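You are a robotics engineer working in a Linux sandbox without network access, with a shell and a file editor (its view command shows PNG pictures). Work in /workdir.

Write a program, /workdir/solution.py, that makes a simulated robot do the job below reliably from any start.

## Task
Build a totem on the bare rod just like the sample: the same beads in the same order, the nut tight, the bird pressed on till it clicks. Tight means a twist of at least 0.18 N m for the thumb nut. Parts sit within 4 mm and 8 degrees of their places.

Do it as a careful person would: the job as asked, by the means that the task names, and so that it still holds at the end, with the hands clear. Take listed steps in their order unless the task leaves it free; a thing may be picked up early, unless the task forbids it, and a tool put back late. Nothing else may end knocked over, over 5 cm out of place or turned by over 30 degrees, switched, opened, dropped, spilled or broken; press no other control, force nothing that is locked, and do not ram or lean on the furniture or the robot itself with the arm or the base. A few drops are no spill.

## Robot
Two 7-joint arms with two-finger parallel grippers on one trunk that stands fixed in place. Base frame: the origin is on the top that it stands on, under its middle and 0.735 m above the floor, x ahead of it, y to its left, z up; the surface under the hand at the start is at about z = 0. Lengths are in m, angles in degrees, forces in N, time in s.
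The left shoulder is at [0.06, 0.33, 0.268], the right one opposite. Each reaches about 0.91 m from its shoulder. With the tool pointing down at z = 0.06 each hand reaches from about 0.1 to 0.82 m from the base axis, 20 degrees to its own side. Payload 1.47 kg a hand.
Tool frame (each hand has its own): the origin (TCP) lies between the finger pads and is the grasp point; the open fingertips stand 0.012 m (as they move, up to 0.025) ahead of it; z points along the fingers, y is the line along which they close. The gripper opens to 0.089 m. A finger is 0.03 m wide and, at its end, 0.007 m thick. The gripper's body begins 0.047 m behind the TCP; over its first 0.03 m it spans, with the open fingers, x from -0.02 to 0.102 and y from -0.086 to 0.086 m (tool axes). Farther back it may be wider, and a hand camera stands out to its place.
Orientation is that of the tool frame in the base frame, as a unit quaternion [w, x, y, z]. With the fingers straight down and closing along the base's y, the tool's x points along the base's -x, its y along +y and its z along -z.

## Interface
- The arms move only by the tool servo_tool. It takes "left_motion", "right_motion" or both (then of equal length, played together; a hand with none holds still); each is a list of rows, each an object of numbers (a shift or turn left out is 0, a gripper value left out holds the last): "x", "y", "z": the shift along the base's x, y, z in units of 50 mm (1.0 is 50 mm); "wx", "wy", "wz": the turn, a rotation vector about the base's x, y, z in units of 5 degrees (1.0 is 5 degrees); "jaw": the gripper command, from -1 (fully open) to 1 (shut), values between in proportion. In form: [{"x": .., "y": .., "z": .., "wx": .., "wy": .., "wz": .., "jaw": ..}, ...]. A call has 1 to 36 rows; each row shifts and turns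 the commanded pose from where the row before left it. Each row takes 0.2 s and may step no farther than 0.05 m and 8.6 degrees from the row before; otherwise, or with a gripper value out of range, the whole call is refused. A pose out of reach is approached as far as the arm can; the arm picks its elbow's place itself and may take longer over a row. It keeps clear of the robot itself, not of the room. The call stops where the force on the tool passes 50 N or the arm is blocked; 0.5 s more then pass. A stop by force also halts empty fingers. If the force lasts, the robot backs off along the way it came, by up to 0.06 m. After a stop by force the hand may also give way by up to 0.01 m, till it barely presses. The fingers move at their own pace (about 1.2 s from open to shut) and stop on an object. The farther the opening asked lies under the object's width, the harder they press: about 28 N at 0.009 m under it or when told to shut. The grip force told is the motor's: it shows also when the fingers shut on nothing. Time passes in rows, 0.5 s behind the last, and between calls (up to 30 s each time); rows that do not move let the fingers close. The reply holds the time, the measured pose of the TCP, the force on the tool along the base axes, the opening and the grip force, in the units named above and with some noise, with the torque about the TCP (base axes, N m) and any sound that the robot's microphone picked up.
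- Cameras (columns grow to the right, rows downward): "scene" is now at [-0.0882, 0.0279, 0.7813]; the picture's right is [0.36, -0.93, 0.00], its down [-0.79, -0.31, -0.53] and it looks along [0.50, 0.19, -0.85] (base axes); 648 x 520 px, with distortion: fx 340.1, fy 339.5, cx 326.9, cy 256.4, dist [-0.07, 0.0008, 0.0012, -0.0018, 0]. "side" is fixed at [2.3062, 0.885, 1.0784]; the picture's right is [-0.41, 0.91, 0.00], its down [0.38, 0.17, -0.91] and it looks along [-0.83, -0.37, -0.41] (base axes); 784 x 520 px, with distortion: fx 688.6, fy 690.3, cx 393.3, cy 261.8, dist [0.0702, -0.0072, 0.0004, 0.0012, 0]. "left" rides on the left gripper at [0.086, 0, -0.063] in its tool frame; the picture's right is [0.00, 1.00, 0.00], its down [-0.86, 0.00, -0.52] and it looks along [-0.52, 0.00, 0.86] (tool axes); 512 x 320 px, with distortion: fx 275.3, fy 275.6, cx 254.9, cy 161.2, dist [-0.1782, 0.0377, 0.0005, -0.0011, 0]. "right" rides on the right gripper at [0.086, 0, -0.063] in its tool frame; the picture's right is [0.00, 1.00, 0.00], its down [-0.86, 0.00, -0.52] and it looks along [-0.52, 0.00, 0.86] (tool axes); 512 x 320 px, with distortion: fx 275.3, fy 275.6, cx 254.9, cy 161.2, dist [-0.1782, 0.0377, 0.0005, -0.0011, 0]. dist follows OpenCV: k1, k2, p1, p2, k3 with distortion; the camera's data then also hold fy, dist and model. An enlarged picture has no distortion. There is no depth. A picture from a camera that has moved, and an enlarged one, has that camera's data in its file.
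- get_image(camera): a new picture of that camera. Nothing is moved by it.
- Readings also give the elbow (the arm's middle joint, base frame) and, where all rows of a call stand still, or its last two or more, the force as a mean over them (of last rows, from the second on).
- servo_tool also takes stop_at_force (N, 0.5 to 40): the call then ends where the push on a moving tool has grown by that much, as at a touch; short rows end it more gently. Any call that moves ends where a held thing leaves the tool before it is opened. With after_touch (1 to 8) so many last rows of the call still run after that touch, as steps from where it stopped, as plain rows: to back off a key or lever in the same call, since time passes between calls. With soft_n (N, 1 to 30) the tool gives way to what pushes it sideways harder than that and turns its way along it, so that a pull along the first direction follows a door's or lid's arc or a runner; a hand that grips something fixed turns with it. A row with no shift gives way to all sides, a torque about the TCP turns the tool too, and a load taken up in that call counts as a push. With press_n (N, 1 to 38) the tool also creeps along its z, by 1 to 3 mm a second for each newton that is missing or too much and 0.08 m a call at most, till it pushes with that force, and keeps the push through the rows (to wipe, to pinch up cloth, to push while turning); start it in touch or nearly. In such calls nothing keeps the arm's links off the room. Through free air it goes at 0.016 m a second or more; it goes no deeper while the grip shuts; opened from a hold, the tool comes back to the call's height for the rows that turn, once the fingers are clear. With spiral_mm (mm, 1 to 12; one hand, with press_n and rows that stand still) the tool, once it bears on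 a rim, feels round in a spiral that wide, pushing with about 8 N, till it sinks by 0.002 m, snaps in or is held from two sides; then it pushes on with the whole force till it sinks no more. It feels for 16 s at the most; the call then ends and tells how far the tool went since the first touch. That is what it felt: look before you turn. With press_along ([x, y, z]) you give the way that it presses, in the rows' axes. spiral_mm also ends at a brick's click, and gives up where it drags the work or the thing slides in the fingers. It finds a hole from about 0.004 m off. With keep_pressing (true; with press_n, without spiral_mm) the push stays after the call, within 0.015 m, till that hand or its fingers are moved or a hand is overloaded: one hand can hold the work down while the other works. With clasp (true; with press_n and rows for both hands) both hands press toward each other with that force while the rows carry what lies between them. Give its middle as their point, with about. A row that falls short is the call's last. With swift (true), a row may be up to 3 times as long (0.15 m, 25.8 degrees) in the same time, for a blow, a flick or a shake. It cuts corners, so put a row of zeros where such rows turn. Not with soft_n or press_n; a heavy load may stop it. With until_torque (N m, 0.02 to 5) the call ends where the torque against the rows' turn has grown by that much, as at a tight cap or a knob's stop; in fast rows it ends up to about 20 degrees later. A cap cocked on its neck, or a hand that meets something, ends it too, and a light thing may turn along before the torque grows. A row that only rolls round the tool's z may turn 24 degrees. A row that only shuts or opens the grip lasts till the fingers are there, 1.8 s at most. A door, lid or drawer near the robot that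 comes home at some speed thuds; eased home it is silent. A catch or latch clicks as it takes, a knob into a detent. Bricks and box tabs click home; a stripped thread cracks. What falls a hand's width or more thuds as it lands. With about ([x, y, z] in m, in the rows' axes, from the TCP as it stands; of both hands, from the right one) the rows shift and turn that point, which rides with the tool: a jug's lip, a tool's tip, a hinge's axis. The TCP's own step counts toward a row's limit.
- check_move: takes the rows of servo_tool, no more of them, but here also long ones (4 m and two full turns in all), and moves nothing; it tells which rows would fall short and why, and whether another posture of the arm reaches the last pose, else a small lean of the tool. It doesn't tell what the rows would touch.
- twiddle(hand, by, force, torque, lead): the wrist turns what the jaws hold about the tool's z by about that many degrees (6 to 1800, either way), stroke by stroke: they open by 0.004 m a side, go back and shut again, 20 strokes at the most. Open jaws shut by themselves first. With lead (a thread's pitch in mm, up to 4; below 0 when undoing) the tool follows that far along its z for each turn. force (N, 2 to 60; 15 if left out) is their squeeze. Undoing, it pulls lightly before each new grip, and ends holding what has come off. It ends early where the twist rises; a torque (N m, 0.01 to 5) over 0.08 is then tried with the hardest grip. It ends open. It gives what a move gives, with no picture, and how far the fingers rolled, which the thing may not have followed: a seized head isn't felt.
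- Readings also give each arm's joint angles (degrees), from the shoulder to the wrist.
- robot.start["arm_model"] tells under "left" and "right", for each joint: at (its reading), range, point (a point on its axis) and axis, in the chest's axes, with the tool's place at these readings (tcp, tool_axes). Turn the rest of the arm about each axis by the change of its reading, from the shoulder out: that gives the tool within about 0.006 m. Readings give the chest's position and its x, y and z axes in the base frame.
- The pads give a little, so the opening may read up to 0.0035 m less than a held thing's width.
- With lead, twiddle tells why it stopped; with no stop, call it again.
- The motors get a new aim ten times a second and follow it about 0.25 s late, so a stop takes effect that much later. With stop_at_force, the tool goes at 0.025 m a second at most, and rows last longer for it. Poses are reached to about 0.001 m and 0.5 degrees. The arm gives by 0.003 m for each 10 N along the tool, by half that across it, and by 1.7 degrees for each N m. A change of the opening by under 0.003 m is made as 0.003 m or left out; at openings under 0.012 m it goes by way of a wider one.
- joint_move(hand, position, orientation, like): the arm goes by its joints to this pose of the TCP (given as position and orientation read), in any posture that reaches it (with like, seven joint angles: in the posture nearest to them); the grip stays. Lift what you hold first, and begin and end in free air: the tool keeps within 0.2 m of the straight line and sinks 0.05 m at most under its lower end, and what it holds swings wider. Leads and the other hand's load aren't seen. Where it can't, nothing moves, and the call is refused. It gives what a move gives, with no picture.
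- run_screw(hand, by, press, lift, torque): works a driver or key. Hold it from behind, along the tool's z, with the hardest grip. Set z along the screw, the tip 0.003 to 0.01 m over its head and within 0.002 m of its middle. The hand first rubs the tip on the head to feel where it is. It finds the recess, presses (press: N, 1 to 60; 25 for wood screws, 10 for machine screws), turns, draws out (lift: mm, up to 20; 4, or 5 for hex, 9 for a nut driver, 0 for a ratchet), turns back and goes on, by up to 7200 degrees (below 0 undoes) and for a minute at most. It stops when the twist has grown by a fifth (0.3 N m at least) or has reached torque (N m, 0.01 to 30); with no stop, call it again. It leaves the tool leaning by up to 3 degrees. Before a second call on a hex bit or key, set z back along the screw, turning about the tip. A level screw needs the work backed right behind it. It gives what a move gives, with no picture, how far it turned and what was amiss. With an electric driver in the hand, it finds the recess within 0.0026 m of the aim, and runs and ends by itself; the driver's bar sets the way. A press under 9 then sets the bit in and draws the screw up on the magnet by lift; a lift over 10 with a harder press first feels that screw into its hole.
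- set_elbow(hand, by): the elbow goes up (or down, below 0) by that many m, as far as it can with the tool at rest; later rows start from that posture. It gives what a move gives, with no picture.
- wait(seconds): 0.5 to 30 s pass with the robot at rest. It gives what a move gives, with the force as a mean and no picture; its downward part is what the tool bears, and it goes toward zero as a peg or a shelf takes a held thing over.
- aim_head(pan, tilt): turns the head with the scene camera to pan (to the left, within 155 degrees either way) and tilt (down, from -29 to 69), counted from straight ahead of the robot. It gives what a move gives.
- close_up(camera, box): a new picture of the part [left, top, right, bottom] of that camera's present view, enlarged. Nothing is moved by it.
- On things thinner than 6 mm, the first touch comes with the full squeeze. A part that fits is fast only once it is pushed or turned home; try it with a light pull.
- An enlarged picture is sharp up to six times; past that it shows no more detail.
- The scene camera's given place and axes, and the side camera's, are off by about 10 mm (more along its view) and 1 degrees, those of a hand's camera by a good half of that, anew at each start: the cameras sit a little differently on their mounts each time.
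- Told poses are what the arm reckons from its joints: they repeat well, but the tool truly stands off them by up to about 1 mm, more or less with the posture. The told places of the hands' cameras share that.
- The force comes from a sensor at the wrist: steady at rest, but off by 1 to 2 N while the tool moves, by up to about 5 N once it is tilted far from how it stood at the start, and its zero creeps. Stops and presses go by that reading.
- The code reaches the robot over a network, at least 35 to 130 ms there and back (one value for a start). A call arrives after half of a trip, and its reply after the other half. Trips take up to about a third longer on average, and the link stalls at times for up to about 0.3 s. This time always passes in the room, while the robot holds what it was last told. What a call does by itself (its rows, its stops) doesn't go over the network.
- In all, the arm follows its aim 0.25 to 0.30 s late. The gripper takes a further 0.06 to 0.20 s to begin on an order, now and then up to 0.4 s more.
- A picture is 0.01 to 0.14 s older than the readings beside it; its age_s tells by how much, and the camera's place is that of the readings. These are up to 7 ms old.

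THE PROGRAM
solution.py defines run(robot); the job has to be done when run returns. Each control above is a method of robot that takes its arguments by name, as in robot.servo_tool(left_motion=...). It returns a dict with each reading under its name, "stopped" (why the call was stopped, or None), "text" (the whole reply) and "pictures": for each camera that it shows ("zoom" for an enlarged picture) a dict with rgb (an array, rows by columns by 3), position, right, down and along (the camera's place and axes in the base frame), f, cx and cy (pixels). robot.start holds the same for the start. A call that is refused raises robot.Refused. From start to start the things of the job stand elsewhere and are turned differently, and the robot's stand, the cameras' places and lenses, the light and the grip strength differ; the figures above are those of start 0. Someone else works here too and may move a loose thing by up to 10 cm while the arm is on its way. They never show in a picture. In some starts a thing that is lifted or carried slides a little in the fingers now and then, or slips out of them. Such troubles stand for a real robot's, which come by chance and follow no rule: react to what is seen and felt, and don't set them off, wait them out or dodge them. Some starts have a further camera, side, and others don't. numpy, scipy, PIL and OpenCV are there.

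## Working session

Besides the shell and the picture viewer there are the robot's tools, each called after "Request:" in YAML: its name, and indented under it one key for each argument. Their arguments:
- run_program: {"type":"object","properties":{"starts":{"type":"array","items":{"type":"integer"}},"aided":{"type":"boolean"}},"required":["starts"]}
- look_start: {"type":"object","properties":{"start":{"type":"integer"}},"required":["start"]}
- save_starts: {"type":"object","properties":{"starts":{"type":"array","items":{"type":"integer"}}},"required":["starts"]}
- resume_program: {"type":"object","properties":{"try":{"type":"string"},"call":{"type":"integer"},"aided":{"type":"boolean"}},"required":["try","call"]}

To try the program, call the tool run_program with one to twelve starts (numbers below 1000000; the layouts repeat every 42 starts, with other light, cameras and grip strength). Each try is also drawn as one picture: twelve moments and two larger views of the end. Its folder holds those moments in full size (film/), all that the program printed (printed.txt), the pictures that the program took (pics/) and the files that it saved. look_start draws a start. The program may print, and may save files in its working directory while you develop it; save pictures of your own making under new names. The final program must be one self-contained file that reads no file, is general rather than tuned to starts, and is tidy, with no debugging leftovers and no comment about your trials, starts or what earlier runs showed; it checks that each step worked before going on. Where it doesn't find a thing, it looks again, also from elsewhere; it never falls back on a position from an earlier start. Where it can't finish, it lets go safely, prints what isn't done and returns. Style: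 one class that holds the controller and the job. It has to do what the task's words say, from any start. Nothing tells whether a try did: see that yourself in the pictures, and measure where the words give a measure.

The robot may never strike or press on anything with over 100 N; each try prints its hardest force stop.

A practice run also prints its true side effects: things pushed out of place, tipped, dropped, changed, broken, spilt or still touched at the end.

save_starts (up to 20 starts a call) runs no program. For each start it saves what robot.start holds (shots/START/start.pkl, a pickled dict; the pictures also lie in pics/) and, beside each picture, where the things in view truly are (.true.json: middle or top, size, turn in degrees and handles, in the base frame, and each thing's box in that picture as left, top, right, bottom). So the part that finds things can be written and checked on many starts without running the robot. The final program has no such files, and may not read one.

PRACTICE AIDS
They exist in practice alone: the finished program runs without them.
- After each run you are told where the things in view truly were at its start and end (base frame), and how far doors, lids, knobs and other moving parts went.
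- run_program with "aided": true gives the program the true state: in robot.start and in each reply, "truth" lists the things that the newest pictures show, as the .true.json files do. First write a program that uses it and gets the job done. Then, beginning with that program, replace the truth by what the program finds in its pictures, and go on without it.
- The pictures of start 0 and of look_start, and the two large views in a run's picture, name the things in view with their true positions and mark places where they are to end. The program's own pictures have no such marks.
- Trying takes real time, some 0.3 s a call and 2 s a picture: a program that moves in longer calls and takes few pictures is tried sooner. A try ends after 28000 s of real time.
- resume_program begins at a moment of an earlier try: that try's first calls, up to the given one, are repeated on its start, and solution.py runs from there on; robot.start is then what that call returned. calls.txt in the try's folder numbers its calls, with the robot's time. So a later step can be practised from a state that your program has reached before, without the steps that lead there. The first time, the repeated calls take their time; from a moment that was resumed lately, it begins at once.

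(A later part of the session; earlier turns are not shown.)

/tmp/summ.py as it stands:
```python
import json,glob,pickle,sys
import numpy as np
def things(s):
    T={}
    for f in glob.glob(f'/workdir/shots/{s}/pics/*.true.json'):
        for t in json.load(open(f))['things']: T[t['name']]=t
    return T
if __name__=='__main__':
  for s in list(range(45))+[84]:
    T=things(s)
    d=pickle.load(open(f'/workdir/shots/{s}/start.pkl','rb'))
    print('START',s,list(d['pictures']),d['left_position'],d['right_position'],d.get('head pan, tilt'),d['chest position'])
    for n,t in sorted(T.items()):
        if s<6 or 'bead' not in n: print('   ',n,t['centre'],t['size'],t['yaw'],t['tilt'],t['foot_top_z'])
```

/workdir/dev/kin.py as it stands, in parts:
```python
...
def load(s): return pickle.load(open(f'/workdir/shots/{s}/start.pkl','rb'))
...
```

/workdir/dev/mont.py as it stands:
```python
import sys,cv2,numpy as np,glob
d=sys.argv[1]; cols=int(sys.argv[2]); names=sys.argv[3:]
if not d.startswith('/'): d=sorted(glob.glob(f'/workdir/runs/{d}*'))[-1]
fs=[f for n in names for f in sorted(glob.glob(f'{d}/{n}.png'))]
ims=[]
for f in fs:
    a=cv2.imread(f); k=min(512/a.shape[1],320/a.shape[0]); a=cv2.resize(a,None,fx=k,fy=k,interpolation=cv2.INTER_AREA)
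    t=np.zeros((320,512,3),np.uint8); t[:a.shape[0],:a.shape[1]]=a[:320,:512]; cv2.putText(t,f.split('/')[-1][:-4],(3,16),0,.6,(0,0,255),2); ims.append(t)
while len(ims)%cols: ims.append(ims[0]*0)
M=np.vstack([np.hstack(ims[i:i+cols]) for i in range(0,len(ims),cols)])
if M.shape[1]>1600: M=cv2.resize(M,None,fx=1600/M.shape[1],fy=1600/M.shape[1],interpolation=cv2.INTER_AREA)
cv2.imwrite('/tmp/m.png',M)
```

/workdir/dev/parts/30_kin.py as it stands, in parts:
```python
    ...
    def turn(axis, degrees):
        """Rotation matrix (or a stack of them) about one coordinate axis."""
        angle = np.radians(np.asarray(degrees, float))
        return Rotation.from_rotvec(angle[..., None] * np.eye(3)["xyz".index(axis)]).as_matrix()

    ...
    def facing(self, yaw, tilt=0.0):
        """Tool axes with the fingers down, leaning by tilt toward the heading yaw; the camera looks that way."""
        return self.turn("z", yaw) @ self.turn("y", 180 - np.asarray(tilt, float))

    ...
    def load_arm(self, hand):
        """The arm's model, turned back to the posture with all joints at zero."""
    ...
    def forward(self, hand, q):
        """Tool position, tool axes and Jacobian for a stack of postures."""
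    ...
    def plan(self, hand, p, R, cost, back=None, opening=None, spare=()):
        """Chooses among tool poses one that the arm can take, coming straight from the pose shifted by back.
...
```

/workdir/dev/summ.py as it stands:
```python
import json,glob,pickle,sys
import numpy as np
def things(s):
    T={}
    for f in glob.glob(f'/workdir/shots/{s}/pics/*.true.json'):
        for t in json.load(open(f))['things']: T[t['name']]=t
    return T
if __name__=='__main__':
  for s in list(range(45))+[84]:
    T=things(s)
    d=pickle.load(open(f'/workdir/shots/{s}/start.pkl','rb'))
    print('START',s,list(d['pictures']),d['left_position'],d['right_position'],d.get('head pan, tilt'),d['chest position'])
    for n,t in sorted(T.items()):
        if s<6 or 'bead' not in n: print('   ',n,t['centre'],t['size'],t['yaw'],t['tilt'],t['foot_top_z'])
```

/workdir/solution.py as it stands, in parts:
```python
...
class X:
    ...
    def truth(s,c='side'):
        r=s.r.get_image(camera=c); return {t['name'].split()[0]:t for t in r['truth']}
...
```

```bash
cd /workdir/dev; cat > parts/20_link.py <<'E'

    def __init__(self, robot):
        self.robot = robot
        self.state = robot.start
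        self.arms = {hand: self.load_arm(hand) for hand in self.HANDS}
        self.dice = np.random.default_rng(0)
        self.things = {}
        self.held = dict.fromkeys(self.HANDS)
        self.threaded = []
        self.crowned = False

    # ------------------------------------------------------------------ readings and moves

    def pose(self, hand):
        w, x, y, z = self.state[hand + "_orientation"]
        return np.array(self.state[hand + "_position"]), Rotation.from_quat([x, y, z, w]).as_matrix()

    def joints(self, hand):
        return np.radians(self.state[hand + "_joint angles"])

    def opening(self, hand):
        return self.state[hand + "_opening"]

    def force(self, hand):
        return np.array(self.state[hand + "_wrist_force"])

    def command(self, control, **arguments):
        """Runs one of the robot's controls and keeps its readings."""
        self.state = getattr(self.robot, control)(**arguments)
        return self.state

    def servo(self, hand, rows, **options):
        return self.command("servo_tool", **{hand + "_motion": rows}, **options)

    def shift(self, hand, by, spin=(0, 0, 0), step=0.03, **options):
        """Moves the tool straight by a shift and a rotation vector. False if the move was stopped."""
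        by, spin = np.asarray(by, float), np.degrees(spin)
        count = int(max(np.linalg.norm(by) / step, np.linalg.norm(spin) / 8)) + 1
        row = dict(zip(("x", "y", "z", "wx", "wy", "wz"), map(float, np.r_[by / 0.05, spin / 5] / count)))
        return not any(self.servo(hand, [row] * min(36, count - done), **options)["stopped"]
                       for done in range(0, count, 36))

    def move(self, hand, p, R=None, **options):
        """Moves the tool straight to a pose. False if the move was stopped."""
        at, axes = self.pose(hand)
        return self.shift(hand, p - at, self.spin(axes, axes if R is None else R), **options)

    def grip(self, hand, opening):
        self.servo(hand, [{"jaw": float(np.clip(1 - 2 * opening / self.FULL_OPENING, -1, 1))}])

    def travel(self, hand, way):
        """Passes through the postures, in legs short enough that the joints move evenly."""
        for goal in way:
            start = self.joints(hand)
            legs = int((np.abs(goal - start) / [0.6, 0.6, 0.6, 0.6, 0.8, 0.8, 2.0]).max()) + 1
            q = np.linspace(start, goal, legs + 1)[1:]
            for posture, p, R in zip(q, *self.forward(hand, q)[:2]):
                reply = self.command("joint_move", hand=hand, position=p.tolist(), like=np.degrees(posture).tolist(),
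                                     orientation=np.roll(Rotation.from_matrix(R).as_quat(), 1).tolist())
                if reply["stopped"]:
                    return False
        return True
E
cat > aid.py <<'E'

import pickle, os
np.set_printoptions(precision=4,suppress=True,linewidth=170)
SHORT={'totem':'stand','thumb':'nut'}
class Aid(TotemBuilder):
    verbose=False; calls=0
    def __init__(s,robot,resume=None):
        if resume:
            s.__dict__.update(pickle.load(open(resume,'rb'))); s.robot=robot
            if 'left_position' in robot.start: s.state=robot.start
        else: super().__init__(robot); s.learn(robot.start)
    def keep(s,name):
        d={k:v for k,v in s.__dict__.items() if k!='robot'}
        pickle.dump(d,open(name+'.ckpt','wb')); print('CHECKPOINT',name,'call',s.calls,'t',s.state['t'])
    def command(s,control,**a):
        s.calls+=1
        r=super().command(control,**a)
        std=('t:','left_','right_','chest','head pan','left joints allow','right joints allow','truth')
        extra=[l for l in r['text'].split('\n') if not l.startswith(std)]
        h=a.get('hand','right' if 'right_motion' in a else 'left')
        if s.verbose or extra: print(s.calls,control[:5],h[0],r['t'],r[h+'_position'],'F',r[h+'_wrist_force'],'T',r[h+'_ft_torque'],'o',r[h+'_opening'],r[h+'_grasp_force'],extra or '')
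        return r
    def learn(s,r):
        s.truth=getattr(s,'truth',{})
        for t in r.get('truth',[]):
            n=t['name'].split()[0]; n=SHORT.get(n,n); p=np.array(t['centre']); s.truth[n]=t
            if n in('stand','sample'): p[2]=0
            if n in s.threaded or p[2]>.04: continue
            s.things[n]=Record(position=p,axes=s.turn('z',t['yaw']),kind=Record(name=n,reach=t['size'][0]/2,rise=t['size'][2]/2 if n!='bird' else .014,height=t['size'][2]),yaw=t['yaw'])
    def shot(s,c,name=None):
        s.calls+=1; r=s.robot.get_image(camera=c); s.learn(r)
        if name:
            cv2.imwrite(name+'.png',r['pictures'][c]['rgb'][:,:,::-1]); pickle.dump((r['pictures'][c],{k:v for k,v in s.state.items() if k!='pictures'},s.truth),open(name+'.pkl','wb'))
        return r['pictures'][c]
    def tell(s,*names,c='left'):
        s.shot(c)
        for n in names: t=s.truth[n]; print('   TRUE',n,t['centre'],t['yaw'],t['tilt'],t['foot_top_z'])
    def stack_top(s): return .045+sum(s.truth[n]['size'][2] for n in s.threaded if n not in('nut','bird'))
    def reach(s,h,p,R,cost,**kw):
        r=s.plan(h,p,R,cost,**kw); s.travel(h,r[1]); return r[0]
    def pick(s,h,n,z=.027,tilts=(0,-15,15)):
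        t=s.things[n]; w=min(.0888,2*t.kind.reach+.016); s.grip(h,w)
        yaw,tilt=[a.ravel() for a in np.meshgrid(np.arange(0,360,15.),np.array(tilts,float))]; R=s.facing(yaw,tilt)
        p=np.tile([*t.position[:2],z],(len(R),1)); p[:,:2]-=R[:,:2,2]*(z-t.position[2])/-R[:,2:,2]
        i=s.reach(h,p,R,np.abs(tilt)/15+2*(tilt!=0),back=np.array([0,0,.08]),spare=(n,))
        s.shot(h); t=s.things[n]; p=np.r_[t.position[:2]-R[i,:2,2]*(z-t.position[2])/-R[i,2,2],z]
        s.move(h,p+[0,0,.06],R[i]); s.move(h,p,R[i]); s.shot(h,n+'_at'); s.grip(h,0); s.shot(h,n+'_grip')
        P,A=s.pose(h); s.held[h]=Record(position=A.T@(s.things[n].position-P),axes=A.T,kind=t.kind)
        print('picked',n,'tilt',tilt[i],'o',s.opening(h),s.held[h].position)
        s.shift(h,[0,0,.08]); del s.things[n]
    def over(s,h,z,down=.05,off=(0,0)):
        L=s.held[h]; R=s.turn('z',np.arange(0,360,15.))@L.axes.T
        p=np.r_[s.things['stand'].position[:2]+off,z-down]-R@L.position
        i=s.reach(h,p,R,np.zeros(len(R)),back=np.array([0,0,down]),spare=('stand',))
        s.move(h,p[i]+[0,0,down],R[i])
    def thread(s,h,n,off=(0,0)):
        H=s.held[h].kind.height; s.over(h,.288+.02+H/2,off=off); s.shot(h,n+'_over'); s.tell(n,c=h)
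        s.shift(h,[0,0,-.015]); ok=s.shift(h,[0,0,-.005-min(H+.004,.288-s.stack_top()-.002)],stop_at_force=3)
        print('threaded',n,ok,s.pose(h)[0],s.force(h))
        s.grip(h,s.opening(h)+.014); s.held[h]=None; s.threaded.append(n); s.shift(h,[0,0,.06]); s.shot(h,n+'_on')
E
cat > e.py <<'E'
def run(robot):
    s=Aid(robot); h='left'
    p,R=s.pose(h); s.move(h,np.r_[p[:2],.39])
    s.travel('right',[np.radians([0,-30,0,125,0,85,0.])])
    for n in 'ball saucer melon drum diamond bell berry'.split():
        s.pick(h,n); s.thread(h,n)
    s.keep('beads')
    s.pick(h,'nut',z=.0265); s.over(h,.32,down=.03); s.shot(h,'nut_over'); s.tell('nut','stand'); s.keep('nut_over')
E
cat > mk.sh <<'E'
#!/bin/bash
cd /workdir/dev; cat parts/[0-8]*.py "$@" > ../solution.py
E
chmod +x mk.sh; ./mk.sh aid.py e.py; python3 - <<'E'
import sys; sys.path.insert(0,'/workdir/dev')
from summ import things
from kin import load
for k in (4,22,34,38,26): print(k,len(things(k)),list(load(k)['pictures']),things(k)['totem stand']['centre'],things(k)['bird finial']['centre'],things(k)['bird finial']['yaw'])
E
```

```text
4 13 ['scene', 'right', 'left', 'side'] [0.407, 0.183, 0.144] [0.147, 0.005, 0.012] 52.0
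22 13 ['scene', 'right', 'left', 'side'] [0.377, 0.19, 0.144] [0.611, 0.292, 0.012] -123.0
34 13 ['scene', 'right', 'left', 'side'] [0.416, 0.178, 0.144] [0.601, 0.01, 0.012] -123.0
38 13 ['scene', 'right', 'left', 'side'] [0.387, 0.067, 0.144] [0.489, 0.286, 0.012] -13.0
26 13 ['scene', 'right', 'left', 'side'] [0.423, 0.132, 0.144] [0.376, -0.115, 0.012] 43.0
```

Request:
run_program:
  starts: [22]
  aided: true

```text
start 22: the program ran to its end; ended at 170 s after 164 calls; force stops 0; side effects: totem nut is still touched; picture: runs/011_start22/film.png
truly, at the start (base frame, m): totem stand middle [0.377, 0.19, 0.144], turned 46.0 degrees; ball bead middle [0.54, 0.112, 0.02], turned 135.0 degrees; saucer bead middle [0.537, 0.223, 0.009], turned 103.0 degrees; melon bead middle [0.624, 0.083, 0.018], turned 61.0 degrees; drum bead middle [0.455, 0.301, 0.015], turned 82.0 degrees; diamond bead middle [0.292, 0.093, 0.015], turned -157.0 degrees; bell bead middle [0.721, 0.193, 0.017], turned -6.0 degrees; berry bead middle [0.424, 0.025, 0.014], turned 36.0 degrees; thumb nut middle [0.287, -0.051, 0.007], turned -167.0 degrees; bird finial middle [0.611, 0.292, 0.012], turned -123.0 degrees; barrel bead middle [0.361, -0.021, 0.023], turned 45.0 degrees; sample totem middle [0.38, 0.455, 0.163], turned 85.0 degrees; cone bead middle [0.495, -0.014, 0.016], turned 45.0 degrees
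truly, at the end (base frame, m): totem stand middle [0.377, 0.19, 0.144], turned 46.0 degrees; ball bead middle [0.377, 0.191, 0.065], turned 137.0 degrees; saucer bead middle [0.377, 0.191, 0.094], turned 91.0 degrees; melon bead middle [0.377, 0.191, 0.121], turned 63.0 degrees; drum bead middle [0.378, 0.19, 0.154], turned 62.0 degrees; diamond bead middle [0.377, 0.19, 0.184], turned -139.0 degrees; bell bead middle [0.377, 0.191, 0.216], turned -23.0 degrees; berry bead middle [0.377, 0.191, 0.247], turned 19.0 degrees; thumb nut middle [0.376, 0.191, 0.319], turned -137.0 degrees; bird finial middle [0.611, 0.292, 0.012], turned -123.0 degrees; barrel bead middle [0.361, -0.021, 0.023], turned 45.0 degrees; sample totem middle [0.38, 0.455, 0.163], turned 85.0 degrees; cone bead middle [0.495, -0.014, 0.016], turned 45.0 degrees
picked ball tilt 0.0 o 0.0473 [ 0.0005 -0.0002  0.007 ]
   TRUE ball [0.377, 0.19, 0.328] 135.0 0 [0.308, 0.349]
threaded ball True [0.377  0.1902 0.2718] [ 0.1 -0.3 -0.6]
22 servo l 27.2 [0.3769, 0.1903, 0.2716] F [0.2, -0.4, 0.2] T [0.07, 0.03, 0.01] o 0.0616 0.0 ['heard: thud']
picked saucer tilt 0.0 o 0.0557 [ 0.0003 -0.0006  0.0183]
   TRUE saucer [0.377, 0.19, 0.317] 88.0 0 [0.308, 0.326]
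threaded saucer True [0.3771 0.1907 0.2934] [-0.1 -0.2 -0.4]
42 servo l 46.5 [0.377, 0.1907, 0.293] F [-0.1, -0.4, 0.2] T [0.06, -0.01, 0.0] o 0.0693 0.1 ['heard: thud']
picked melon tilt 0.0 o 0.0469 [ 0.0012 -0.001   0.0093]
   TRUE melon [0.378, 0.191, 0.312] 62.0 7 [0.29, 0.334]
62 servo l 65.3 [0.3779, 0.192, 0.3204] F [-0.8, 0.8, -0.5] T [0.05, 0.05, 0.0] o 0.0464 28.2 ["stopped in row 1 (left hand): the force on the tool changed by as much as was asked; the commanded pose now lies on the row's line, as far along as the tool got"]
threaded melon False [0.3779 0.192  0.3204] [-0.8  0.8 -0.5]
63 servo l 66.6 [0.3786, 0.1914, 0.32] F [0.1, 0.0, 0.0] T [0.01, 0.01, 0.01] o 0.0607 0.1 ['heard: thud']
picked drum tilt 0.0 o 0.0405 [-0.      0.0005  0.0126]
   TRUE drum [0.377, 0.191, 0.322] 63.0 1 [0.306, 0.338]
threaded drum True [0.3779 0.1908 0.2823] [ 0.  -0.2 -0.6]
83 servo l 88.3 [0.3779, 0.1908, 0.2822] F [-0.1, -0.3, -0.1] T [0.04, -0.01, 0.01] o 0.0543 0.0 ['heard: thud']
picked diamond tilt 0.0 o 0.0513 [0.0003 0.0001 0.0122]
   TRUE diamond [0.377, 0.189, 0.323] -142.0 0 [0.308, 0.338]
threaded diamond True [0.3772 0.1895 0.2804] [ 0.1  0.  -0.4]
picked bell tilt 0.0 o 0.0517 [0.0003 0.     0.0093]
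   TRUE bell [0.378, 0.19, 0.325] -21.0 0 [0.308, 0.342]
threaded bell True [0.3778 0.1902 0.2764] [ 0.2 -0.2 -0.5]
picked berry tilt 0.0 o 0.0356 [-0.0009 -0.0003  0.0129]
   TRUE berry [0.379, 0.19, 0.321] 21.0 0 [0.308, 0.335]
threaded berry True [0.3769 0.1904 0.283 ] [ 0.  -0.2 -0.1]
CHECKPOINT beads call 149 t 155.8
picked nut tilt 0.0 o 0.0293 [ 0.     -0.0007  0.0195]
   TRUE nut [0.376, 0.191, 0.319] -137.0 0 [0.312, 0.326]
   TRUE stand [0.377, 0.19, 0.144] 46.0 0 [0.0, 0.288]
CHECKPOINT nut_over call 164 t 170.1
```

```bash
cd /workdir; python3 dev/mont.py 011 3 melon_at melon_grip melon_over ball_at ball_grip ball_over nut_at nut_grip nut_over berry_grip berry_over berry_on
```

```text
(no output)
```

View /tmp/m.png

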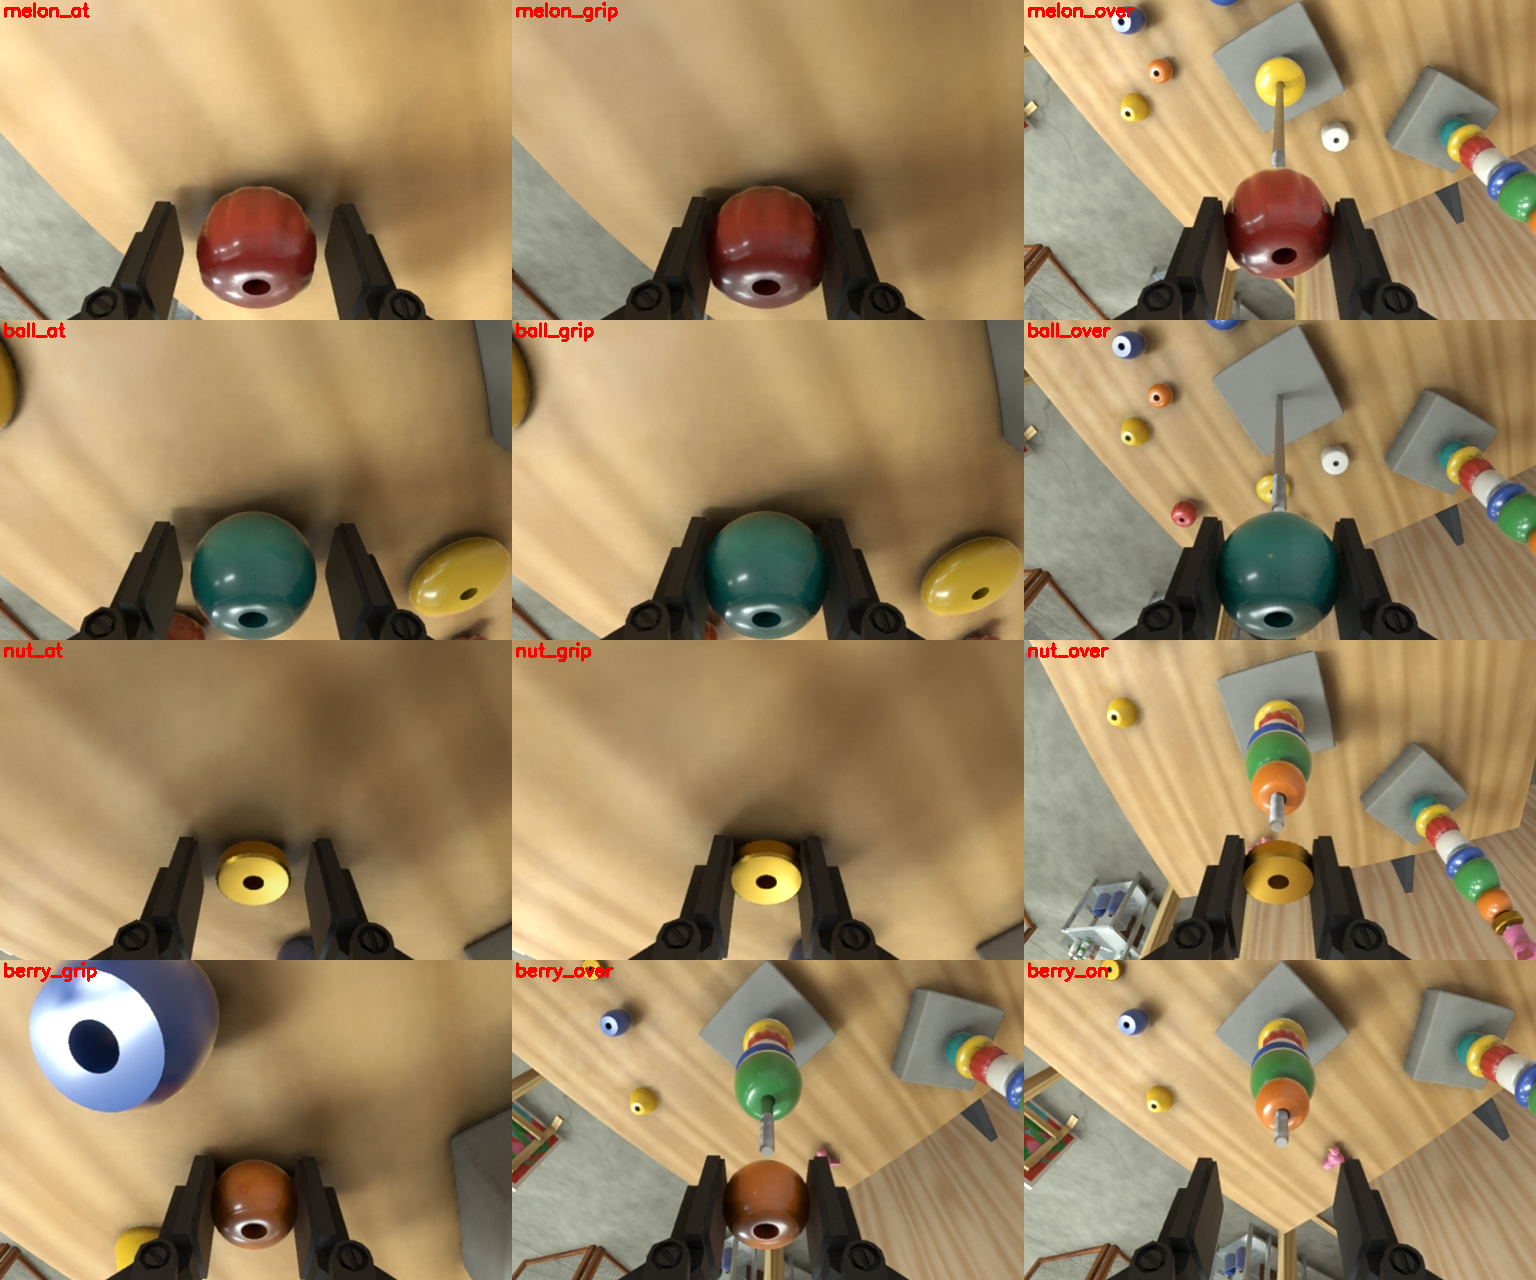

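```bash
cd /workdir/dev; cat > e.py <<'E'
def run(robot):
    s=Aid(robot,'/workdir/runs/011_start22/nut_over.ckpt'); h='left'; s.verbose=True
    print(list(robot.start))
    s.shift(h,[0,0,-.02]); s.shift(h,[0,0,-.02],step=.002,stop_at_force=3); s.tell('nut','stand')
    s.command('wait',seconds=.5)
    s.keep('touch')
    for i in range(3):
        r=s.command('twiddle',hand=h,by=360,force=15,torque=.25,lead=1.25); s.tell('nut','stand'); s.shot(h,f'tw{i}')
        print(s.pose(h)[1][:,0],s.state['left_joint angles'])
E
./mk.sh aid.py e.py
```

```text
(no output)
```

Request:
resume_program:
  try: "011_start22"
  call: 164
  aided: true

```text
start 22: the program ran to its end; ended at 272 s after 13 calls; force stops 0; side effects: none; picture: runs/012_start22/film.png
truly, at the start (base frame, m): totem stand middle [0.377, 0.19, 0.144], turned 46.0 degrees; ball bead middle [0.54, 0.112, 0.02], turned 135.0 degrees; saucer bead middle [0.537, 0.223, 0.009], turned 103.0 degrees; melon bead middle [0.624, 0.083, 0.018], turned 61.0 degrees; drum bead middle [0.455, 0.301, 0.015], turned 82.0 degrees; diamond bead middle [0.292, 0.093, 0.015], turned -157.0 degrees; bell bead middle [0.721, 0.193, 0.017], turned -6.0 degrees; berry bead middle [0.424, 0.025, 0.014], turned 36.0 degrees; thumb nut middle [0.287, -0.051, 0.007], turned -167.0 degrees; bird finial middle [0.611, 0.292, 0.012], turned -123.0 degrees; barrel bead middle [0.361, -0.021, 0.023], turned 45.0 degrees; sample totem middle [0.38, 0.455, 0.163], turned 85.0 degrees; cone bead middle [0.495, -0.014, 0.016], turned 45.0 degrees
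truly, at the end (base frame, m): totem stand middle [0.377, 0.19, 0.144], turned 46.0 degrees; ball bead middle [0.377, 0.192, 0.065], turned 137.0 degrees; saucer bead middle [0.377, 0.191, 0.094], turned 91.0 degrees; melon bead middle [0.377, 0.191, 0.121], turned 63.0 degrees; drum bead middle [0.378, 0.191, 0.154], turned 62.0 degrees; diamond bead middle [0.377, 0.19, 0.184], turned -139.0 degrees; bell bead middle [0.377, 0.191, 0.216], turned -23.0 degrees; berry bead middle [0.377, 0.191, 0.247], turned 19.0 degrees; thumb nut middle [0.377, 0.19, 0.271], turned -168.0 degrees; bird finial middle [0.611, 0.292, 0.012], turned -123.0 degrees; barrel bead middle [0.361, -0.021, 0.023], turned 45.0 degrees; sample totem middle [0.38, 0.455, 0.163], turned 85.0 degrees; cone bead middle [0.495, -0.014, 0.016], turned 45.0 degrees
['stopped', 'text', 't', 'left_position', 'left_orientation', 'left_wrist_force', 'left_ft_torque', 'left_opening', 'left_grasp_force', 'left_joint angles', 'left_elbow', 'right_position', 'right_orientation', 'right_wrist_force', 'right_ft_torque', 'right_opening', 'right_grasp_force', 'right_joint angles', 'right_elbow', 'chest position', 'chest axes', 'taken', 'truth', 'pictures', 'arm_model']
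165 servo l 171.1 [0.3767, 0.191, 0.3194] F [0.2, -0.1, -0.2] T [0.02, 0.02, -0.01] o 0.0293 27.4 
166 servo l 173.9 [0.3768, 0.191, 0.299] F [-0.2, -0.3, -0.4] T [0.04, -0.04, 0.01] o 0.0293 28.0 
   TRUE nut [0.377, 0.191, 0.28] -137.0 1 [0.272, 0.287]
   TRUE stand [0.377, 0.19, 0.144] 46.0 0 [0.0, 0.288]
168 wait l 175.1 [0.3768, 0.191, 0.2993] F [-0.2, -0.3, -0.3] T [0.04, -0.02, 0.01] o 0.0293 27.6 
CHECKPOINT touch call 168 t 175.1
169 twidd l 214.2 [0.3783, 0.1905, 0.2972] F [-0.1, -0.2, 0.3] T [0.03, -0.01, 0.01] o 0.0431 0.1 ['fingers rolled: 360.0', 'strokes: 6']
   TRUE nut [0.377, 0.19, 0.273] -168.0 0 [0.266, 0.28]
   TRUE stand [0.377, 0.19, 0.144] 46.0 0 [0.0, 0.288]
[-0.9834  0.1812 -0.01  ] [88.0, -43.5, -46.5, 128.7, -30.6, 84.8, -137.0]
172 twidd l 243.1 [0.377, 0.1914, 0.2964] F [0.0, -0.1, 0.4] T [0.0, 0.01, 0.0] o 0.042 0.0 ['fingers rolled: 360.0', 'strokes: 3']
   TRUE nut [0.377, 0.19, 0.272] -167.0 0 [0.265, 0.279]
   TRUE stand [0.377, 0.19, 0.144] 46.0 0 [0.0, 0.288]
[-0.9844  0.1753 -0.0139] [85.6, -42.5, -45.2, 129.3, -29.5, 83.8, -137.9]
175 twidd l 272.1 [0.3777, 0.1909, 0.2957] F [-0.3, -0.2, 0.2] T [0.03, -0.05, 0.01] o 0.042 0.1 ['fingers rolled: 360.0', 'strokes: 3']
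   TRUE nut [0.377, 0.19, 0.271] -168.0 0 [0.264, 0.278]
   TRUE stand [0.377, 0.19, 0.144] 46.0 0 [0.0, 0.288]
[-0.9844  0.1753 -0.0141] [86.2, -42.8, -45.6, 129.4, -29.8, 83.8, -137.6]
```

```bash
cd /workdir/dev; cat > e.py <<'E'
def run(robot):
    s=Aid(robot,'/workdir/runs/011_start22/nut_over.ckpt'); h='left'; s.verbose=True
    s.shift(h,[0,0,-.02]); s.shift(h,[0,0,-.04],step=.002,stop_at_force=3); s.tell('nut','stand')
    s.command('wait',seconds=.5)
    for i in range(3):
        r=s.command('twiddle',hand=h,by=1800,force=15,torque=.25,lead=1.0); s.tell('nut','stand','berry'); s.shot(h,f'tw{i}')
        print(r['stopped'],{k:v for k,v in r.items() if not k.startswith(('left','right','chest','text','truth'))})
    s.keep('tight')
E
./mk.sh aid.py e.py
```

```text
(no output)
```

Request:
resume_program:
  try: "011_start22"
  call: 164
  aided: true

```text
start 22: the program ran to its end; ended at 342 s after 13 calls; force stops 0; side effects: none; picture: runs/013_start22/film.png
truly, at the start (base frame, m): totem stand middle [0.377, 0.19, 0.144], turned 46.0 degrees; ball bead middle [0.54, 0.112, 0.02], turned 135.0 degrees; saucer bead middle [0.537, 0.223, 0.009], turned 103.0 degrees; melon bead middle [0.624, 0.083, 0.018], turned 61.0 degrees; drum bead middle [0.455, 0.301, 0.015], turned 82.0 degrees; diamond bead middle [0.292, 0.093, 0.015], turned -157.0 degrees; bell bead middle [0.721, 0.193, 0.017], turned -6.0 degrees; berry bead middle [0.424, 0.025, 0.014], turned 36.0 degrees; thumb nut middle [0.287, -0.051, 0.007], turned -167.0 degrees; bird finial middle [0.611, 0.292, 0.012], turned -123.0 degrees; barrel bead middle [0.361, -0.021, 0.023], turned 45.0 degrees; sample totem middle [0.38, 0.455, 0.163], turned 85.0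 degrees; cone bead middle [0.495, -0.014, 0.016], turned 45.0 degrees
truly, at the end (base frame, m): totem stand middle [0.377, 0.19, 0.144], turned 45.0 degrees; ball bead middle [0.377, 0.191, 0.065], turned 137.0 degrees; saucer bead middle [0.377, 0.191, 0.094], turned 90.0 degrees; melon bead middle [0.377, 0.191, 0.121], turned 63.0 degrees; drum bead middle [0.378, 0.19, 0.154], turned 62.0 degrees; diamond bead middle [0.377, 0.19, 0.184], turned -139.0 degrees; bell bead middle [0.377, 0.191, 0.216], turned -24.0 degrees; berry bead middle [0.377, 0.191, 0.246], turned 19.0 degrees; thumb nut middle [0.377, 0.19, 0.267], turned 177.0 degrees; bird finial middle [0.611, 0.292, 0.012], turned -123.0 degrees; barrel bead middle [0.361, -0.021, 0.023], turned 45.0 degrees; sample totem middle [0.38, 0.455, 0.163], turned 85.0 degrees; cone bead middle [0.495, -0.014, 0.016], turned 45.0 degrees
165 servo l 171.1 [0.3766, 0.1912, 0.3193] F [0.2, -0.1, -0.2] T [0.02, 0.02, -0.01] o 0.0293 28.0 
166 servo l 174.8 [0.3775, 0.1907, 0.2938] F [1.7, -1.0, -0.1] T [0.04, -0.04, -0.01] o 0.0288 27.5 ["stopped in row 15 (left hand): the force on the tool changed by as much as was asked; the commanded pose now lies on the row's line, as far along as the tool got"]
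   TRUE nut [0.377, 0.19, 0.274] -136.0 0 [0.267, 0.281]
   TRUE stand [0.377, 0.19, 0.144] 46.0 0 [0.0, 0.288]
168 wait l 176.0 [0.3775, 0.1907, 0.2938] F [3.4, -1.1, -0.5] T [0.05, 0.0, -0.02] o 0.0288 28.4 
169 twidd l 241.6 [0.3775, 0.1903, 0.2898] F [-0.1, -0.2, 0.5] T [0.03, -0.01, 0.01] o 0.0436 0.0 ['fingers rolled: 1000.0', 'strokes: 7']
   TRUE nut [0.377, 0.19, 0.271] -50.0 0 [0.264, 0.278]
   TRUE stand [0.377, 0.19, 0.144] 46.0 0 [0.0, 0.288]
   TRUE berry [0.377, 0.191, 0.247] 20.0 0 [0.233, 0.26]
None {'stopped': None, 't': 241.6, 'fingers rolled': 1000.0, 'strokes': 7, 'pictures': {}}
172 twidd l 304.6 [0.3774, 0.1904, 0.2874] F [-0.2, -0.1, 0.5] T [0.01, -0.04, 0.01] o 0.042 0.0 ['fingers rolled: 900.0', 'strokes: 6']
   TRUE nut [0.377, 0.19, 0.268] 130.0 0 [0.261, 0.275]
   TRUE stand [0.377, 0.19, 0.144] 45.0 0 [0.0, 0.288]
   TRUE berry [0.377, 0.191, 0.247] 20.0 0 [0.233, 0.26]
None {'stopped': None, 't': 304.6, 'fingers rolled': 900.0, 'strokes': 6, 'pictures': {}}
175 twidd l 341.9 [0.3776, 0.1907, 0.2862] F [-0.4, -0.2, 0.4] T [0.03, -0.06, 0.01] o 0.0425 0.1 ['fingers rolled: 271.0', 'strokes: 4', 'stopped: the twist at the wrist rose to the torque asked for']
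   TRUE nut [0.377, 0.19, 0.267] 177.0 0 [0.26, 0.274]
   TRUE stand [0.377, 0.19, 0.144] 45.0 0 [0.0, 0.288]
   TRUE berry [0.377, 0.191, 0.246] 19.0 0 [0.233, 0.26]
the twist at the wrist rose to the torque asked for {'stopped': 'the twist at the wrist rose to the torque asked for', 't': 341.9, 'fingers rolled': 271.0, 'strokes': 4, 'pictures': {}}
CHECKPOINT tight call 177 t 341.9
```

```bash
cd /workdir/dev; tail -4 ../runs/013_start22/calls.txt; cat > e.py <<'E'
def run(robot):
    s=Aid(robot,'/workdir/runs/013_start22/tight.ckpt'); h='left'
    s.command('wait',seconds=1); t0=s.state['left_ft_torque']; print(t0)
    s.grip(h,0)
    for i in range(16):
        s.shift(h,[0,0,0],np.radians([0,0,-2.5])); s.command('wait',seconds=.6); s.shot(h)
        R=s.pose(h)[1]
        print(i,'yaw %.1f'%np.degrees(np.arctan2(R[1,0],R[0,0])),s.state['left_ft_torque'],s.force(h),[(n,s.truth[n]['yaw']) for n in('nut','stand','berry','ball')])
    s.grip(h,.045); s.shift(h,[0,0,.05]); s.grip(h,0)
E
./mk.sh aid.py e.py
```

```text
174 304.8 s get_image
175 341.9 s twiddle
176 342.0 s get_image
177 342.1 s get_image
```

Request:
resume_program:
  try: "013_start22"
  call: 177
  aided: true

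```text
start 22: the program ran to its end; ended at 385 s after 53 calls; force stops 0; side effects: none; picture: runs/014_start22/film.png
truly, at the start (base frame, m): totem stand middle [0.377, 0.19, 0.144], turned 46.0 degrees; ball bead middle [0.54, 0.112, 0.02], turned 135.0 degrees; saucer bead middle [0.537, 0.223, 0.009], turned 103.0 degrees; melon bead middle [0.624, 0.083, 0.018], turned 61.0 degrees; drum bead middle [0.455, 0.301, 0.015], turned 82.0 degrees; diamond bead middle [0.292, 0.093, 0.015], turned -157.0 degrees; bell bead middle [0.721, 0.193, 0.017], turned -6.0 degrees; berry bead middle [0.424, 0.025, 0.014], turned 36.0 degrees; thumb nut middle [0.287, -0.051, 0.007], turned -167.0 degrees; bird finial middle [0.611, 0.292, 0.012], turned -123.0 degrees; barrel bead middle [0.361, -0.021, 0.023], turned 45.0 degrees; sample totem middle [0.38, 0.455, 0.163], turned 85.0 degrees; cone bead middle [0.495, -0.014, 0.016], turned 45.0 degrees
truly, at the end (base frame, m): totem stand middle [0.377, 0.191, 0.144], turned 45.0 degrees; ball bead middle [0.376, 0.192, 0.065], turned 136.0 degrees; saucer bead middle [0.376, 0.191, 0.094], turned 89.0 degrees; melon bead middle [0.377, 0.192, 0.121], turned 61.0 degrees; drum bead middle [0.378, 0.191, 0.154], turned 60.0 degrees; diamond bead middle [0.376, 0.19, 0.184], turned -141.0 degrees; bell bead middle [0.377, 0.191, 0.216], turned -26.0 degrees; berry bead middle [0.376, 0.191, 0.246], turned 17.0 degrees; thumb nut middle [0.377, 0.191, 0.267], turned 139.0 degrees; bird finial middle [0.611, 0.292, 0.012], turned -123.0 degrees; barrel bead middle [0.361, -0.021, 0.023], turned 45.0 degrees; sample totem middle [0.38, 0.455, 0.163], turned 85.0 degrees; cone bead middle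 [0.495, -0.014, 0.016], turned 45.0 degrees
74, 0.1908, 0.2857] F [-0.4, -3.3, -2.0] T [0.17, -0.07, 0.38] o 0.0284 28.2 
208 wait l 367.2 [0.3774, 0.1908, 0.2857] F [-0.1, -2.9, -1.8] T [-0.03, -0.04, 0.25] o 0.0284 28.2 
9 yaw 170.9 [-0.03, -0.04, 0.25] [-0.1 -2.9 -1.8] [('nut', 152.0), ('stand', 45.0), ('berry', 18.0), ('ball', 137.0)]
210 servo l 368.3 [0.3772, 0.191, 0.2857] F [-1.1, -0.5, -1.9] T [0.07, -0.13, 0.37] o 0.0284 28.2 
211 wait l 369.5 [0.3772, 0.1909, 0.2857] F [-1.2, 0.4, -2.8] T [0.14, -0.12, 0.22] o 0.0284 27.7 
10 yaw 168.7 [0.14, -0.12, 0.22] [-1.2  0.4 -2.8] [('nut', 150.0), ('stand', 45.0), ('berry', 18.0), ('ball', 136.0)]
213 servo l 370.4 [0.3772, 0.1909, 0.2857] F [-0.4, -1.0, -2.8] T [0.02, -0.01, 0.44] o 0.0284 27.7 
214 wait l 371.6 [0.3772, 0.1909, 0.2857] F [-0.4, -0.8, -2.8] T [0.07, -0.1, 0.23] o 0.0284 27.7 
11 yaw 166.0 [0.07, -0.1, 0.23] [-0.4 -0.8 -2.8] [('nut', 148.0), ('stand', 45.0), ('berry', 18.0), ('ball', 136.0)]
216 servo l 372.6 [0.3772, 0.1909, 0.2857] F [-0.3, -1.0, -2.6] T [0.11, -0.08, 0.39] o 0.0284 28.1 
217 wait l 373.8 [0.3772, 0.1909, 0.2857] F [-0.5, -0.9, -2.9] T [0.09, -0.07, 0.24] o 0.0284 28.3 
12 yaw 163.8 [0.09, -0.07, 0.24] [-0.5 -0.9 -2.9] [('nut', 146.0), ('stand', 45.0), ('berry', 18.0), ('ball', 136.0)]
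219 servo l 374.7 [0.3772, 0.1909, 0.2857] F [-0.8, -1.3, -2.8] T [0.2, -0.12, 0.42] o 0.0284 28.1 
220 wait l 375.9 [0.3772, 0.1909, 0.2857] F [0.1, -0.8, -2.6] T [0.06, -0.07, 0.26] o 0.0284 27.8 
13 yaw 161.2 [0.06, -0.07, 0.26] [ 0.1 -0.8 -2.6] [('nut', 143.0), ('stand', 45.0), ('berry', 18.0), ('ball', 136.0)]
222 servo l 376.8 [0.3772, 0.1909, 0.2857] F [-0.7, -0.7, -3.0] T [0.03, -0.11, 0.44] o 0.0284 28.3 
223 wait l 378.0 [0.3772, 0.1909, 0.2857] F [-0.3, -0.5, -3.1] T [-0.01, -0.03, 0.28] o 0.0284 28.0 
14 yaw 158.9 [-0.01, -0.03, 0.28] [-0.3 -0.5 -3.1] [('nut', 141.0), ('stand', 45.0), ('berry', 17.0), ('ball', 136.0)]
225 servo l 379.0 [0.3773, 0.1908, 0.2857] F [-0.6, -0.9, -2.7] T [0.17, -0.16, 0.43] o 0.0284 28.3 
226 wait l 380.2 [0.3772, 0.1908, 0.2857] F [0.0, -1.1, -2.6] T [0.13, -0.12, 0.25] o 0.0284 28.1 
15 yaw 156.2 [0.13, -0.12, 0.25] [ 0.  -1.1 -2.6] [('nut', 139.0), ('stand', 45.0), ('berry', 17.0), ('ball', 136.0)]
228 servo l 382.3 [0.3772, 0.1909, 0.2865] F [-0.2, -0.1, 0.5] T [0.02, -0.04, 0.02] o 0.0451 0.0 
229 servo l 383.3 [0.3769, 0.191, 0.3368] F [-0.3, -0.5, 0.6] T [0.08, -0.05, 0.01] o 0.0451 0.1 
230 servo l 385.0 [0.3771, 0.1912, 0.3366] F [-0.5, -0.5, 0.6] T [0.08, -0.08, 0.01] o 0.0 22.4
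```

```bash
cd /workdir; cat runs/014_start22/printed.txt | cut -c1-150 | grep -v wait
```

```text
[0.03, -0.05, 0.01]
179 servo l 345.2 [0.3775, 0.1907, 0.2862] F [-0.3, -0.4, 0.5] T [0.07, -0.05, 0.11] o 0.0284 27.4 
180 servo l 346.0 [0.3775, 0.1907, 0.2861] F [-0.1, -1.8, 0.8] T [0.1, -0.01, 0.31] o 0.0284 28.4 
0 yaw -166.6 [0.12, -0.04, 0.18] [-0.3 -0.7  0.9] [('nut', 175.0), ('stand', 45.0), ('berry', 19.0), ('ball', 137.0)]
183 servo l 348.1 [0.3776, 0.1907, 0.2861] F [-0.4, -1.4, 0.5] T [-0.08, -0.02, 0.34] o 0.0284 27.7 
1 yaw -169.1 [0.04, -0.06, 0.21] [-0.3 -0.3  0.7] [('nut', 172.0), ('stand', 45.0), ('berry', 19.0), ('ball', 137.0)]
186 servo l 350.3 [0.3776, 0.1907, 0.286] F [-0.4, -0.7, 0.6] T [0.21, -0.1, 0.31] o 0.0284 27.6 
2 yaw -171.4 [0.03, -0.04, 0.18] [-0.1 -0.4  0.6] [('nut', 170.0), ('stand', 45.0), ('berry', 19.0), ('ball', 137.0)]
189 servo l 352.4 [0.3776, 0.1907, 0.286] F [-0.5, -0.3, 0.5] T [0.02, -0.07, 0.35] o 0.0284 28.2 
3 yaw -173.8 [0.09, -0.06, 0.17] [-0.5 -0.7  0.5] [('nut', 168.0), ('stand', 45.0), ('berry', 19.0), ('ball', 137.0)]
192 servo l 354.6 [0.3776, 0.1907, 0.286] F [-0.6, -1.0, 0.5] T [0.06, -0.02, 0.35] o 0.0284 27.9 
4 yaw -176.3 [0.06, -0.01, 0.18] [-0.4 -0.5  0.4] [('nut', 165.0), ('stand', 45.0), ('berry', 19.0), ('ball', 137.0)]
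195 servo l 356.7 [0.3776, 0.1906, 0.286] F [-0.1, -0.8, 0.9] T [-0.04, 0.0, 0.36] o 0.0284 27.3 
5 yaw -178.9 [-0.01, 0.04, 0.21] [-0.1 -1.   1. ] [('nut', 163.0), ('stand', 45.0), ('berry', 19.0), ('ball', 137.0)]
198 servo l 358.9 [0.3776, 0.1907, 0.2858] F [-0.3, -0.6, 0.7] T [0.24, -0.08, 0.34] o 0.0284 28.1 
6 yaw 178.7 [0.29, -0.11, 0.21] [-0.3 -0.5  0.8] [('nut', 160.0), ('stand', 45.0), ('berry', 19.0), ('ball', 137.0)]
201 servo l 361.0 [0.3776, 0.1907, 0.2857] F [-0.2, -2.5, 0.7] T [0.12, -0.03, 0.4] o 0.0284 28.6 
7 yaw 176.1 [-0.1, -0.01, 0.3] [ 0.1 -0.4  0.7] [('nut', 157.0), ('stand', 45.0), ('berry', 19.0), ('ball', 137.0)]
204 servo l 363.9 [0.3776, 0.1907, 0.2857] F [0.6, -3.7, -1.8] T [0.01, 0.02, 0.3] o 0.0284 27.6 
8 yaw 173.2 [0.0, -0.02, 0.19] [ 0.7 -3.4 -1.8] [('nut', 155.0), ('stand', 45.0), ('berry', 19.0), ('ball', 137.0)]
207 servo l 366.1 [0.3774, 0.1908, 0.2857] F [-0.4, -3.3, -2.0] T [0.17, -0.07, 0.38] o 0.0284 28.2 
9 yaw 170.9 [-0.03, -0.04, 0.25] [-0.1 -2.9 -1.8] [('nut', 152.0), ('stand', 45.0), ('berry', 18.0), ('ball', 137.0)]
210 servo l 368.3 [0.3772, 0.191, 0.2857] F [-1.1, -0.5, -1.9] T [0.07, -0.13, 0.37] o 0.0284 28.2 
10 yaw 168.7 [0.14, -0.12, 0.22] [-1.2  0.4 -2.8] [('nut', 150.0), ('stand', 45.0), ('berry', 18.0), ('ball', 136.0)]
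213 servo l 370.4 [0.3772, 0.1909, 0.2857] F [-0.4, -1.0, -2.8] T [0.02, -0.01, 0.44] o 0.0284 27.7 
11 yaw 166.0 [0.07, -0.1, 0.23] [-0.4 -0.8 -2.8] [('nut', 148.0), ('stand', 45.0), ('berry', 18.0), ('ball', 136.0)]
216 servo l 372.6 [0.3772, 0.1909, 0.2857] F [-0.3, -1.0, -2.6] T [0.11, -0.08, 0.39] o 0.0284 28.1 
12 yaw 163.8 [0.09, -0.07, 0.24] [-0.5 -0.9 -2.9] [('nut', 146.0), ('stand', 45.0), ('berry', 18.0), ('ball', 136.0)]
219 servo l 374.7 [0.3772, 0.1909, 0.2857] F [-0.8, -1.3, -2.8] T [0.2, -0.12, 0.42] o 0.0284 28.1 
13 yaw 161.2 [0.06, -0.07, 0.26] [ 0.1 -0.8 -2.6] [('nut', 143.0), ('stand', 45.0), ('berry', 18.0), ('ball', 136.0)]
222 servo l 376.8 [0.3772, 0.1909, 0.2857] F [-0.7, -0.7, -3.0] T [0.03, -0.11, 0.44] o 0.0284 28.3 
14 yaw 158.9 [-0.01, -0.03, 0.28] [-0.3 -0.5 -3.1] [('nut', 141.0), ('stand', 45.0), ('berry', 17.0), ('ball', 136.0)]
225 servo l 379.0 [0.3773, 0.1908, 0.2857] F [-0.6, -0.9, -2.7] T [0.17, -0.16, 0.43] o 0.0284 28.3 
15 yaw 156.2 [0.13, -0.12, 0.25] [ 0.  -1.1 -2.6] [('nut', 139.0), ('stand', 45.0), ('berry', 17.0), ('ball', 136.0)]
228 servo l 382.3 [0.3772, 0.1909, 0.2865] F [-0.2, -0.1, 0.5] T [0.02, -0.04, 0.02] o 0.0451 0.0 
229 servo l 383.3 [0.3769, 0.191, 0.3368] F [-0.3, -0.5, 0.6] T [0.08, -0.05, 0.01] o 0.0451 0.1 
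230 servo l 385.0 [0.3771, 0.1912, 0.3366] F [-0.5, -0.5, 0.6] T [0.08, -0.08, 0.01] o 0.0 22.4 
```

```bash
cd /workdir/dev; cat > e.py <<'E'
def run(robot):
    s=Aid(robot,'/workdir/runs/013_start22/tight.ckpt'); h='left'
    out=[]
    s.shift(h,[0,0,0],np.radians([0,0,-120]))
    for k in range(3):
      s.shift(h,[0,0,0],np.radians([0,0,120]))
      s.grip(h,0)
      for i in range(8):
        s.shift(h,[0,0,0],np.radians([0,0,-15])); a=s.state['left_ft_torque'][2]; s.command('wait',seconds=.6); b=s.state['left_ft_torque'][2]; s.command('wait',seconds=2); s.shot(h)
        R=s.pose(h)[1]
        out.append(('yaw %.1f'%np.degrees(np.arctan2(R[1,0],R[0,0])),a,b,s.state['left_ft_torque'][2],s.force(h),[s.truth[n]['yaw'] for n in('nut','stand','berry','ball')]))
      s.grip(h,.045)
    s.shift(h,[0,0,.05])
    for o in out: print(*o)
E
./mk.sh aid.py e.py; sed -i "s/'left joints allow','right joints allow','truth')/'left joints allow','right joints allow','truth','The force is a mean','force mean')/" aid.py; grep -n "wait l" ../runs/014_start22/printed.txt | head -2; python3 - <<'E'
import pickle
d=pickle.load(open('/workdir/runs/013_start22/tight.ckpt','rb')); print(d['state']['text'][:1500])
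E
```

```text
1:178 wait l 343.7 [0.3775, 0.1907, 0.2861] F [-0.3, -0.2, 0.5] T [0.03, -0.05, 0.01] o 0.0425 0.0 
5:181 wait l 347.2 [0.3775, 0.1907, 0.2861] F [-0.3, -0.7, 0.9] T [0.12, -0.04, 0.18] o 0.0284 27.7 
t: 341.9
left_position: [0.3776, 0.1907, 0.2862]
left_orientation: [0.0, -0.135, 0.991, -0.005]
left_wrist_force: [-0.4, -0.2, 0.4]
left_mean force: [-0.37, -0.16, 0.4]
left_ft_torque: [0.03, -0.06, 0.01]
left_opening: 0.0425
left_grasp_force: 0.1
left_joint angles: [90.6, -46.0, -48.9, 130.0, -32.6, 84.6, -109.4]
left_elbow: [0.1022, 0.5169, 0.4961]
right_position: [0.3828, -0.33, 0.3478]
right_orientation: [0.0, 1.0, 0.0, 0.0]
right_wrist_force: [0.4, 0.2, 0.1]
right_mean force: [0.35, 0.27, 0.07]
right_ft_torque: [-0.04, 0.06, 0.0]
right_opening: 0.0889
right_grasp_force: 0.1
right_joint angles: [-0.5, -30.1, 0.4, 125.1, 0.2, 84.9, -0.1]
right_elbow: [-0.0409, -0.329, 0.5479]
chest position: [0.0001, 0.0, 0.268]
chest axes: [[1.0, 0.0, 0.0], [0.0, 1.0, 0.0], [0.0, 0.0, 1.0]]
fingers rolled: 271.0
strokes: 4
stopped: the twist at the wrist rose to the torque asked for
```

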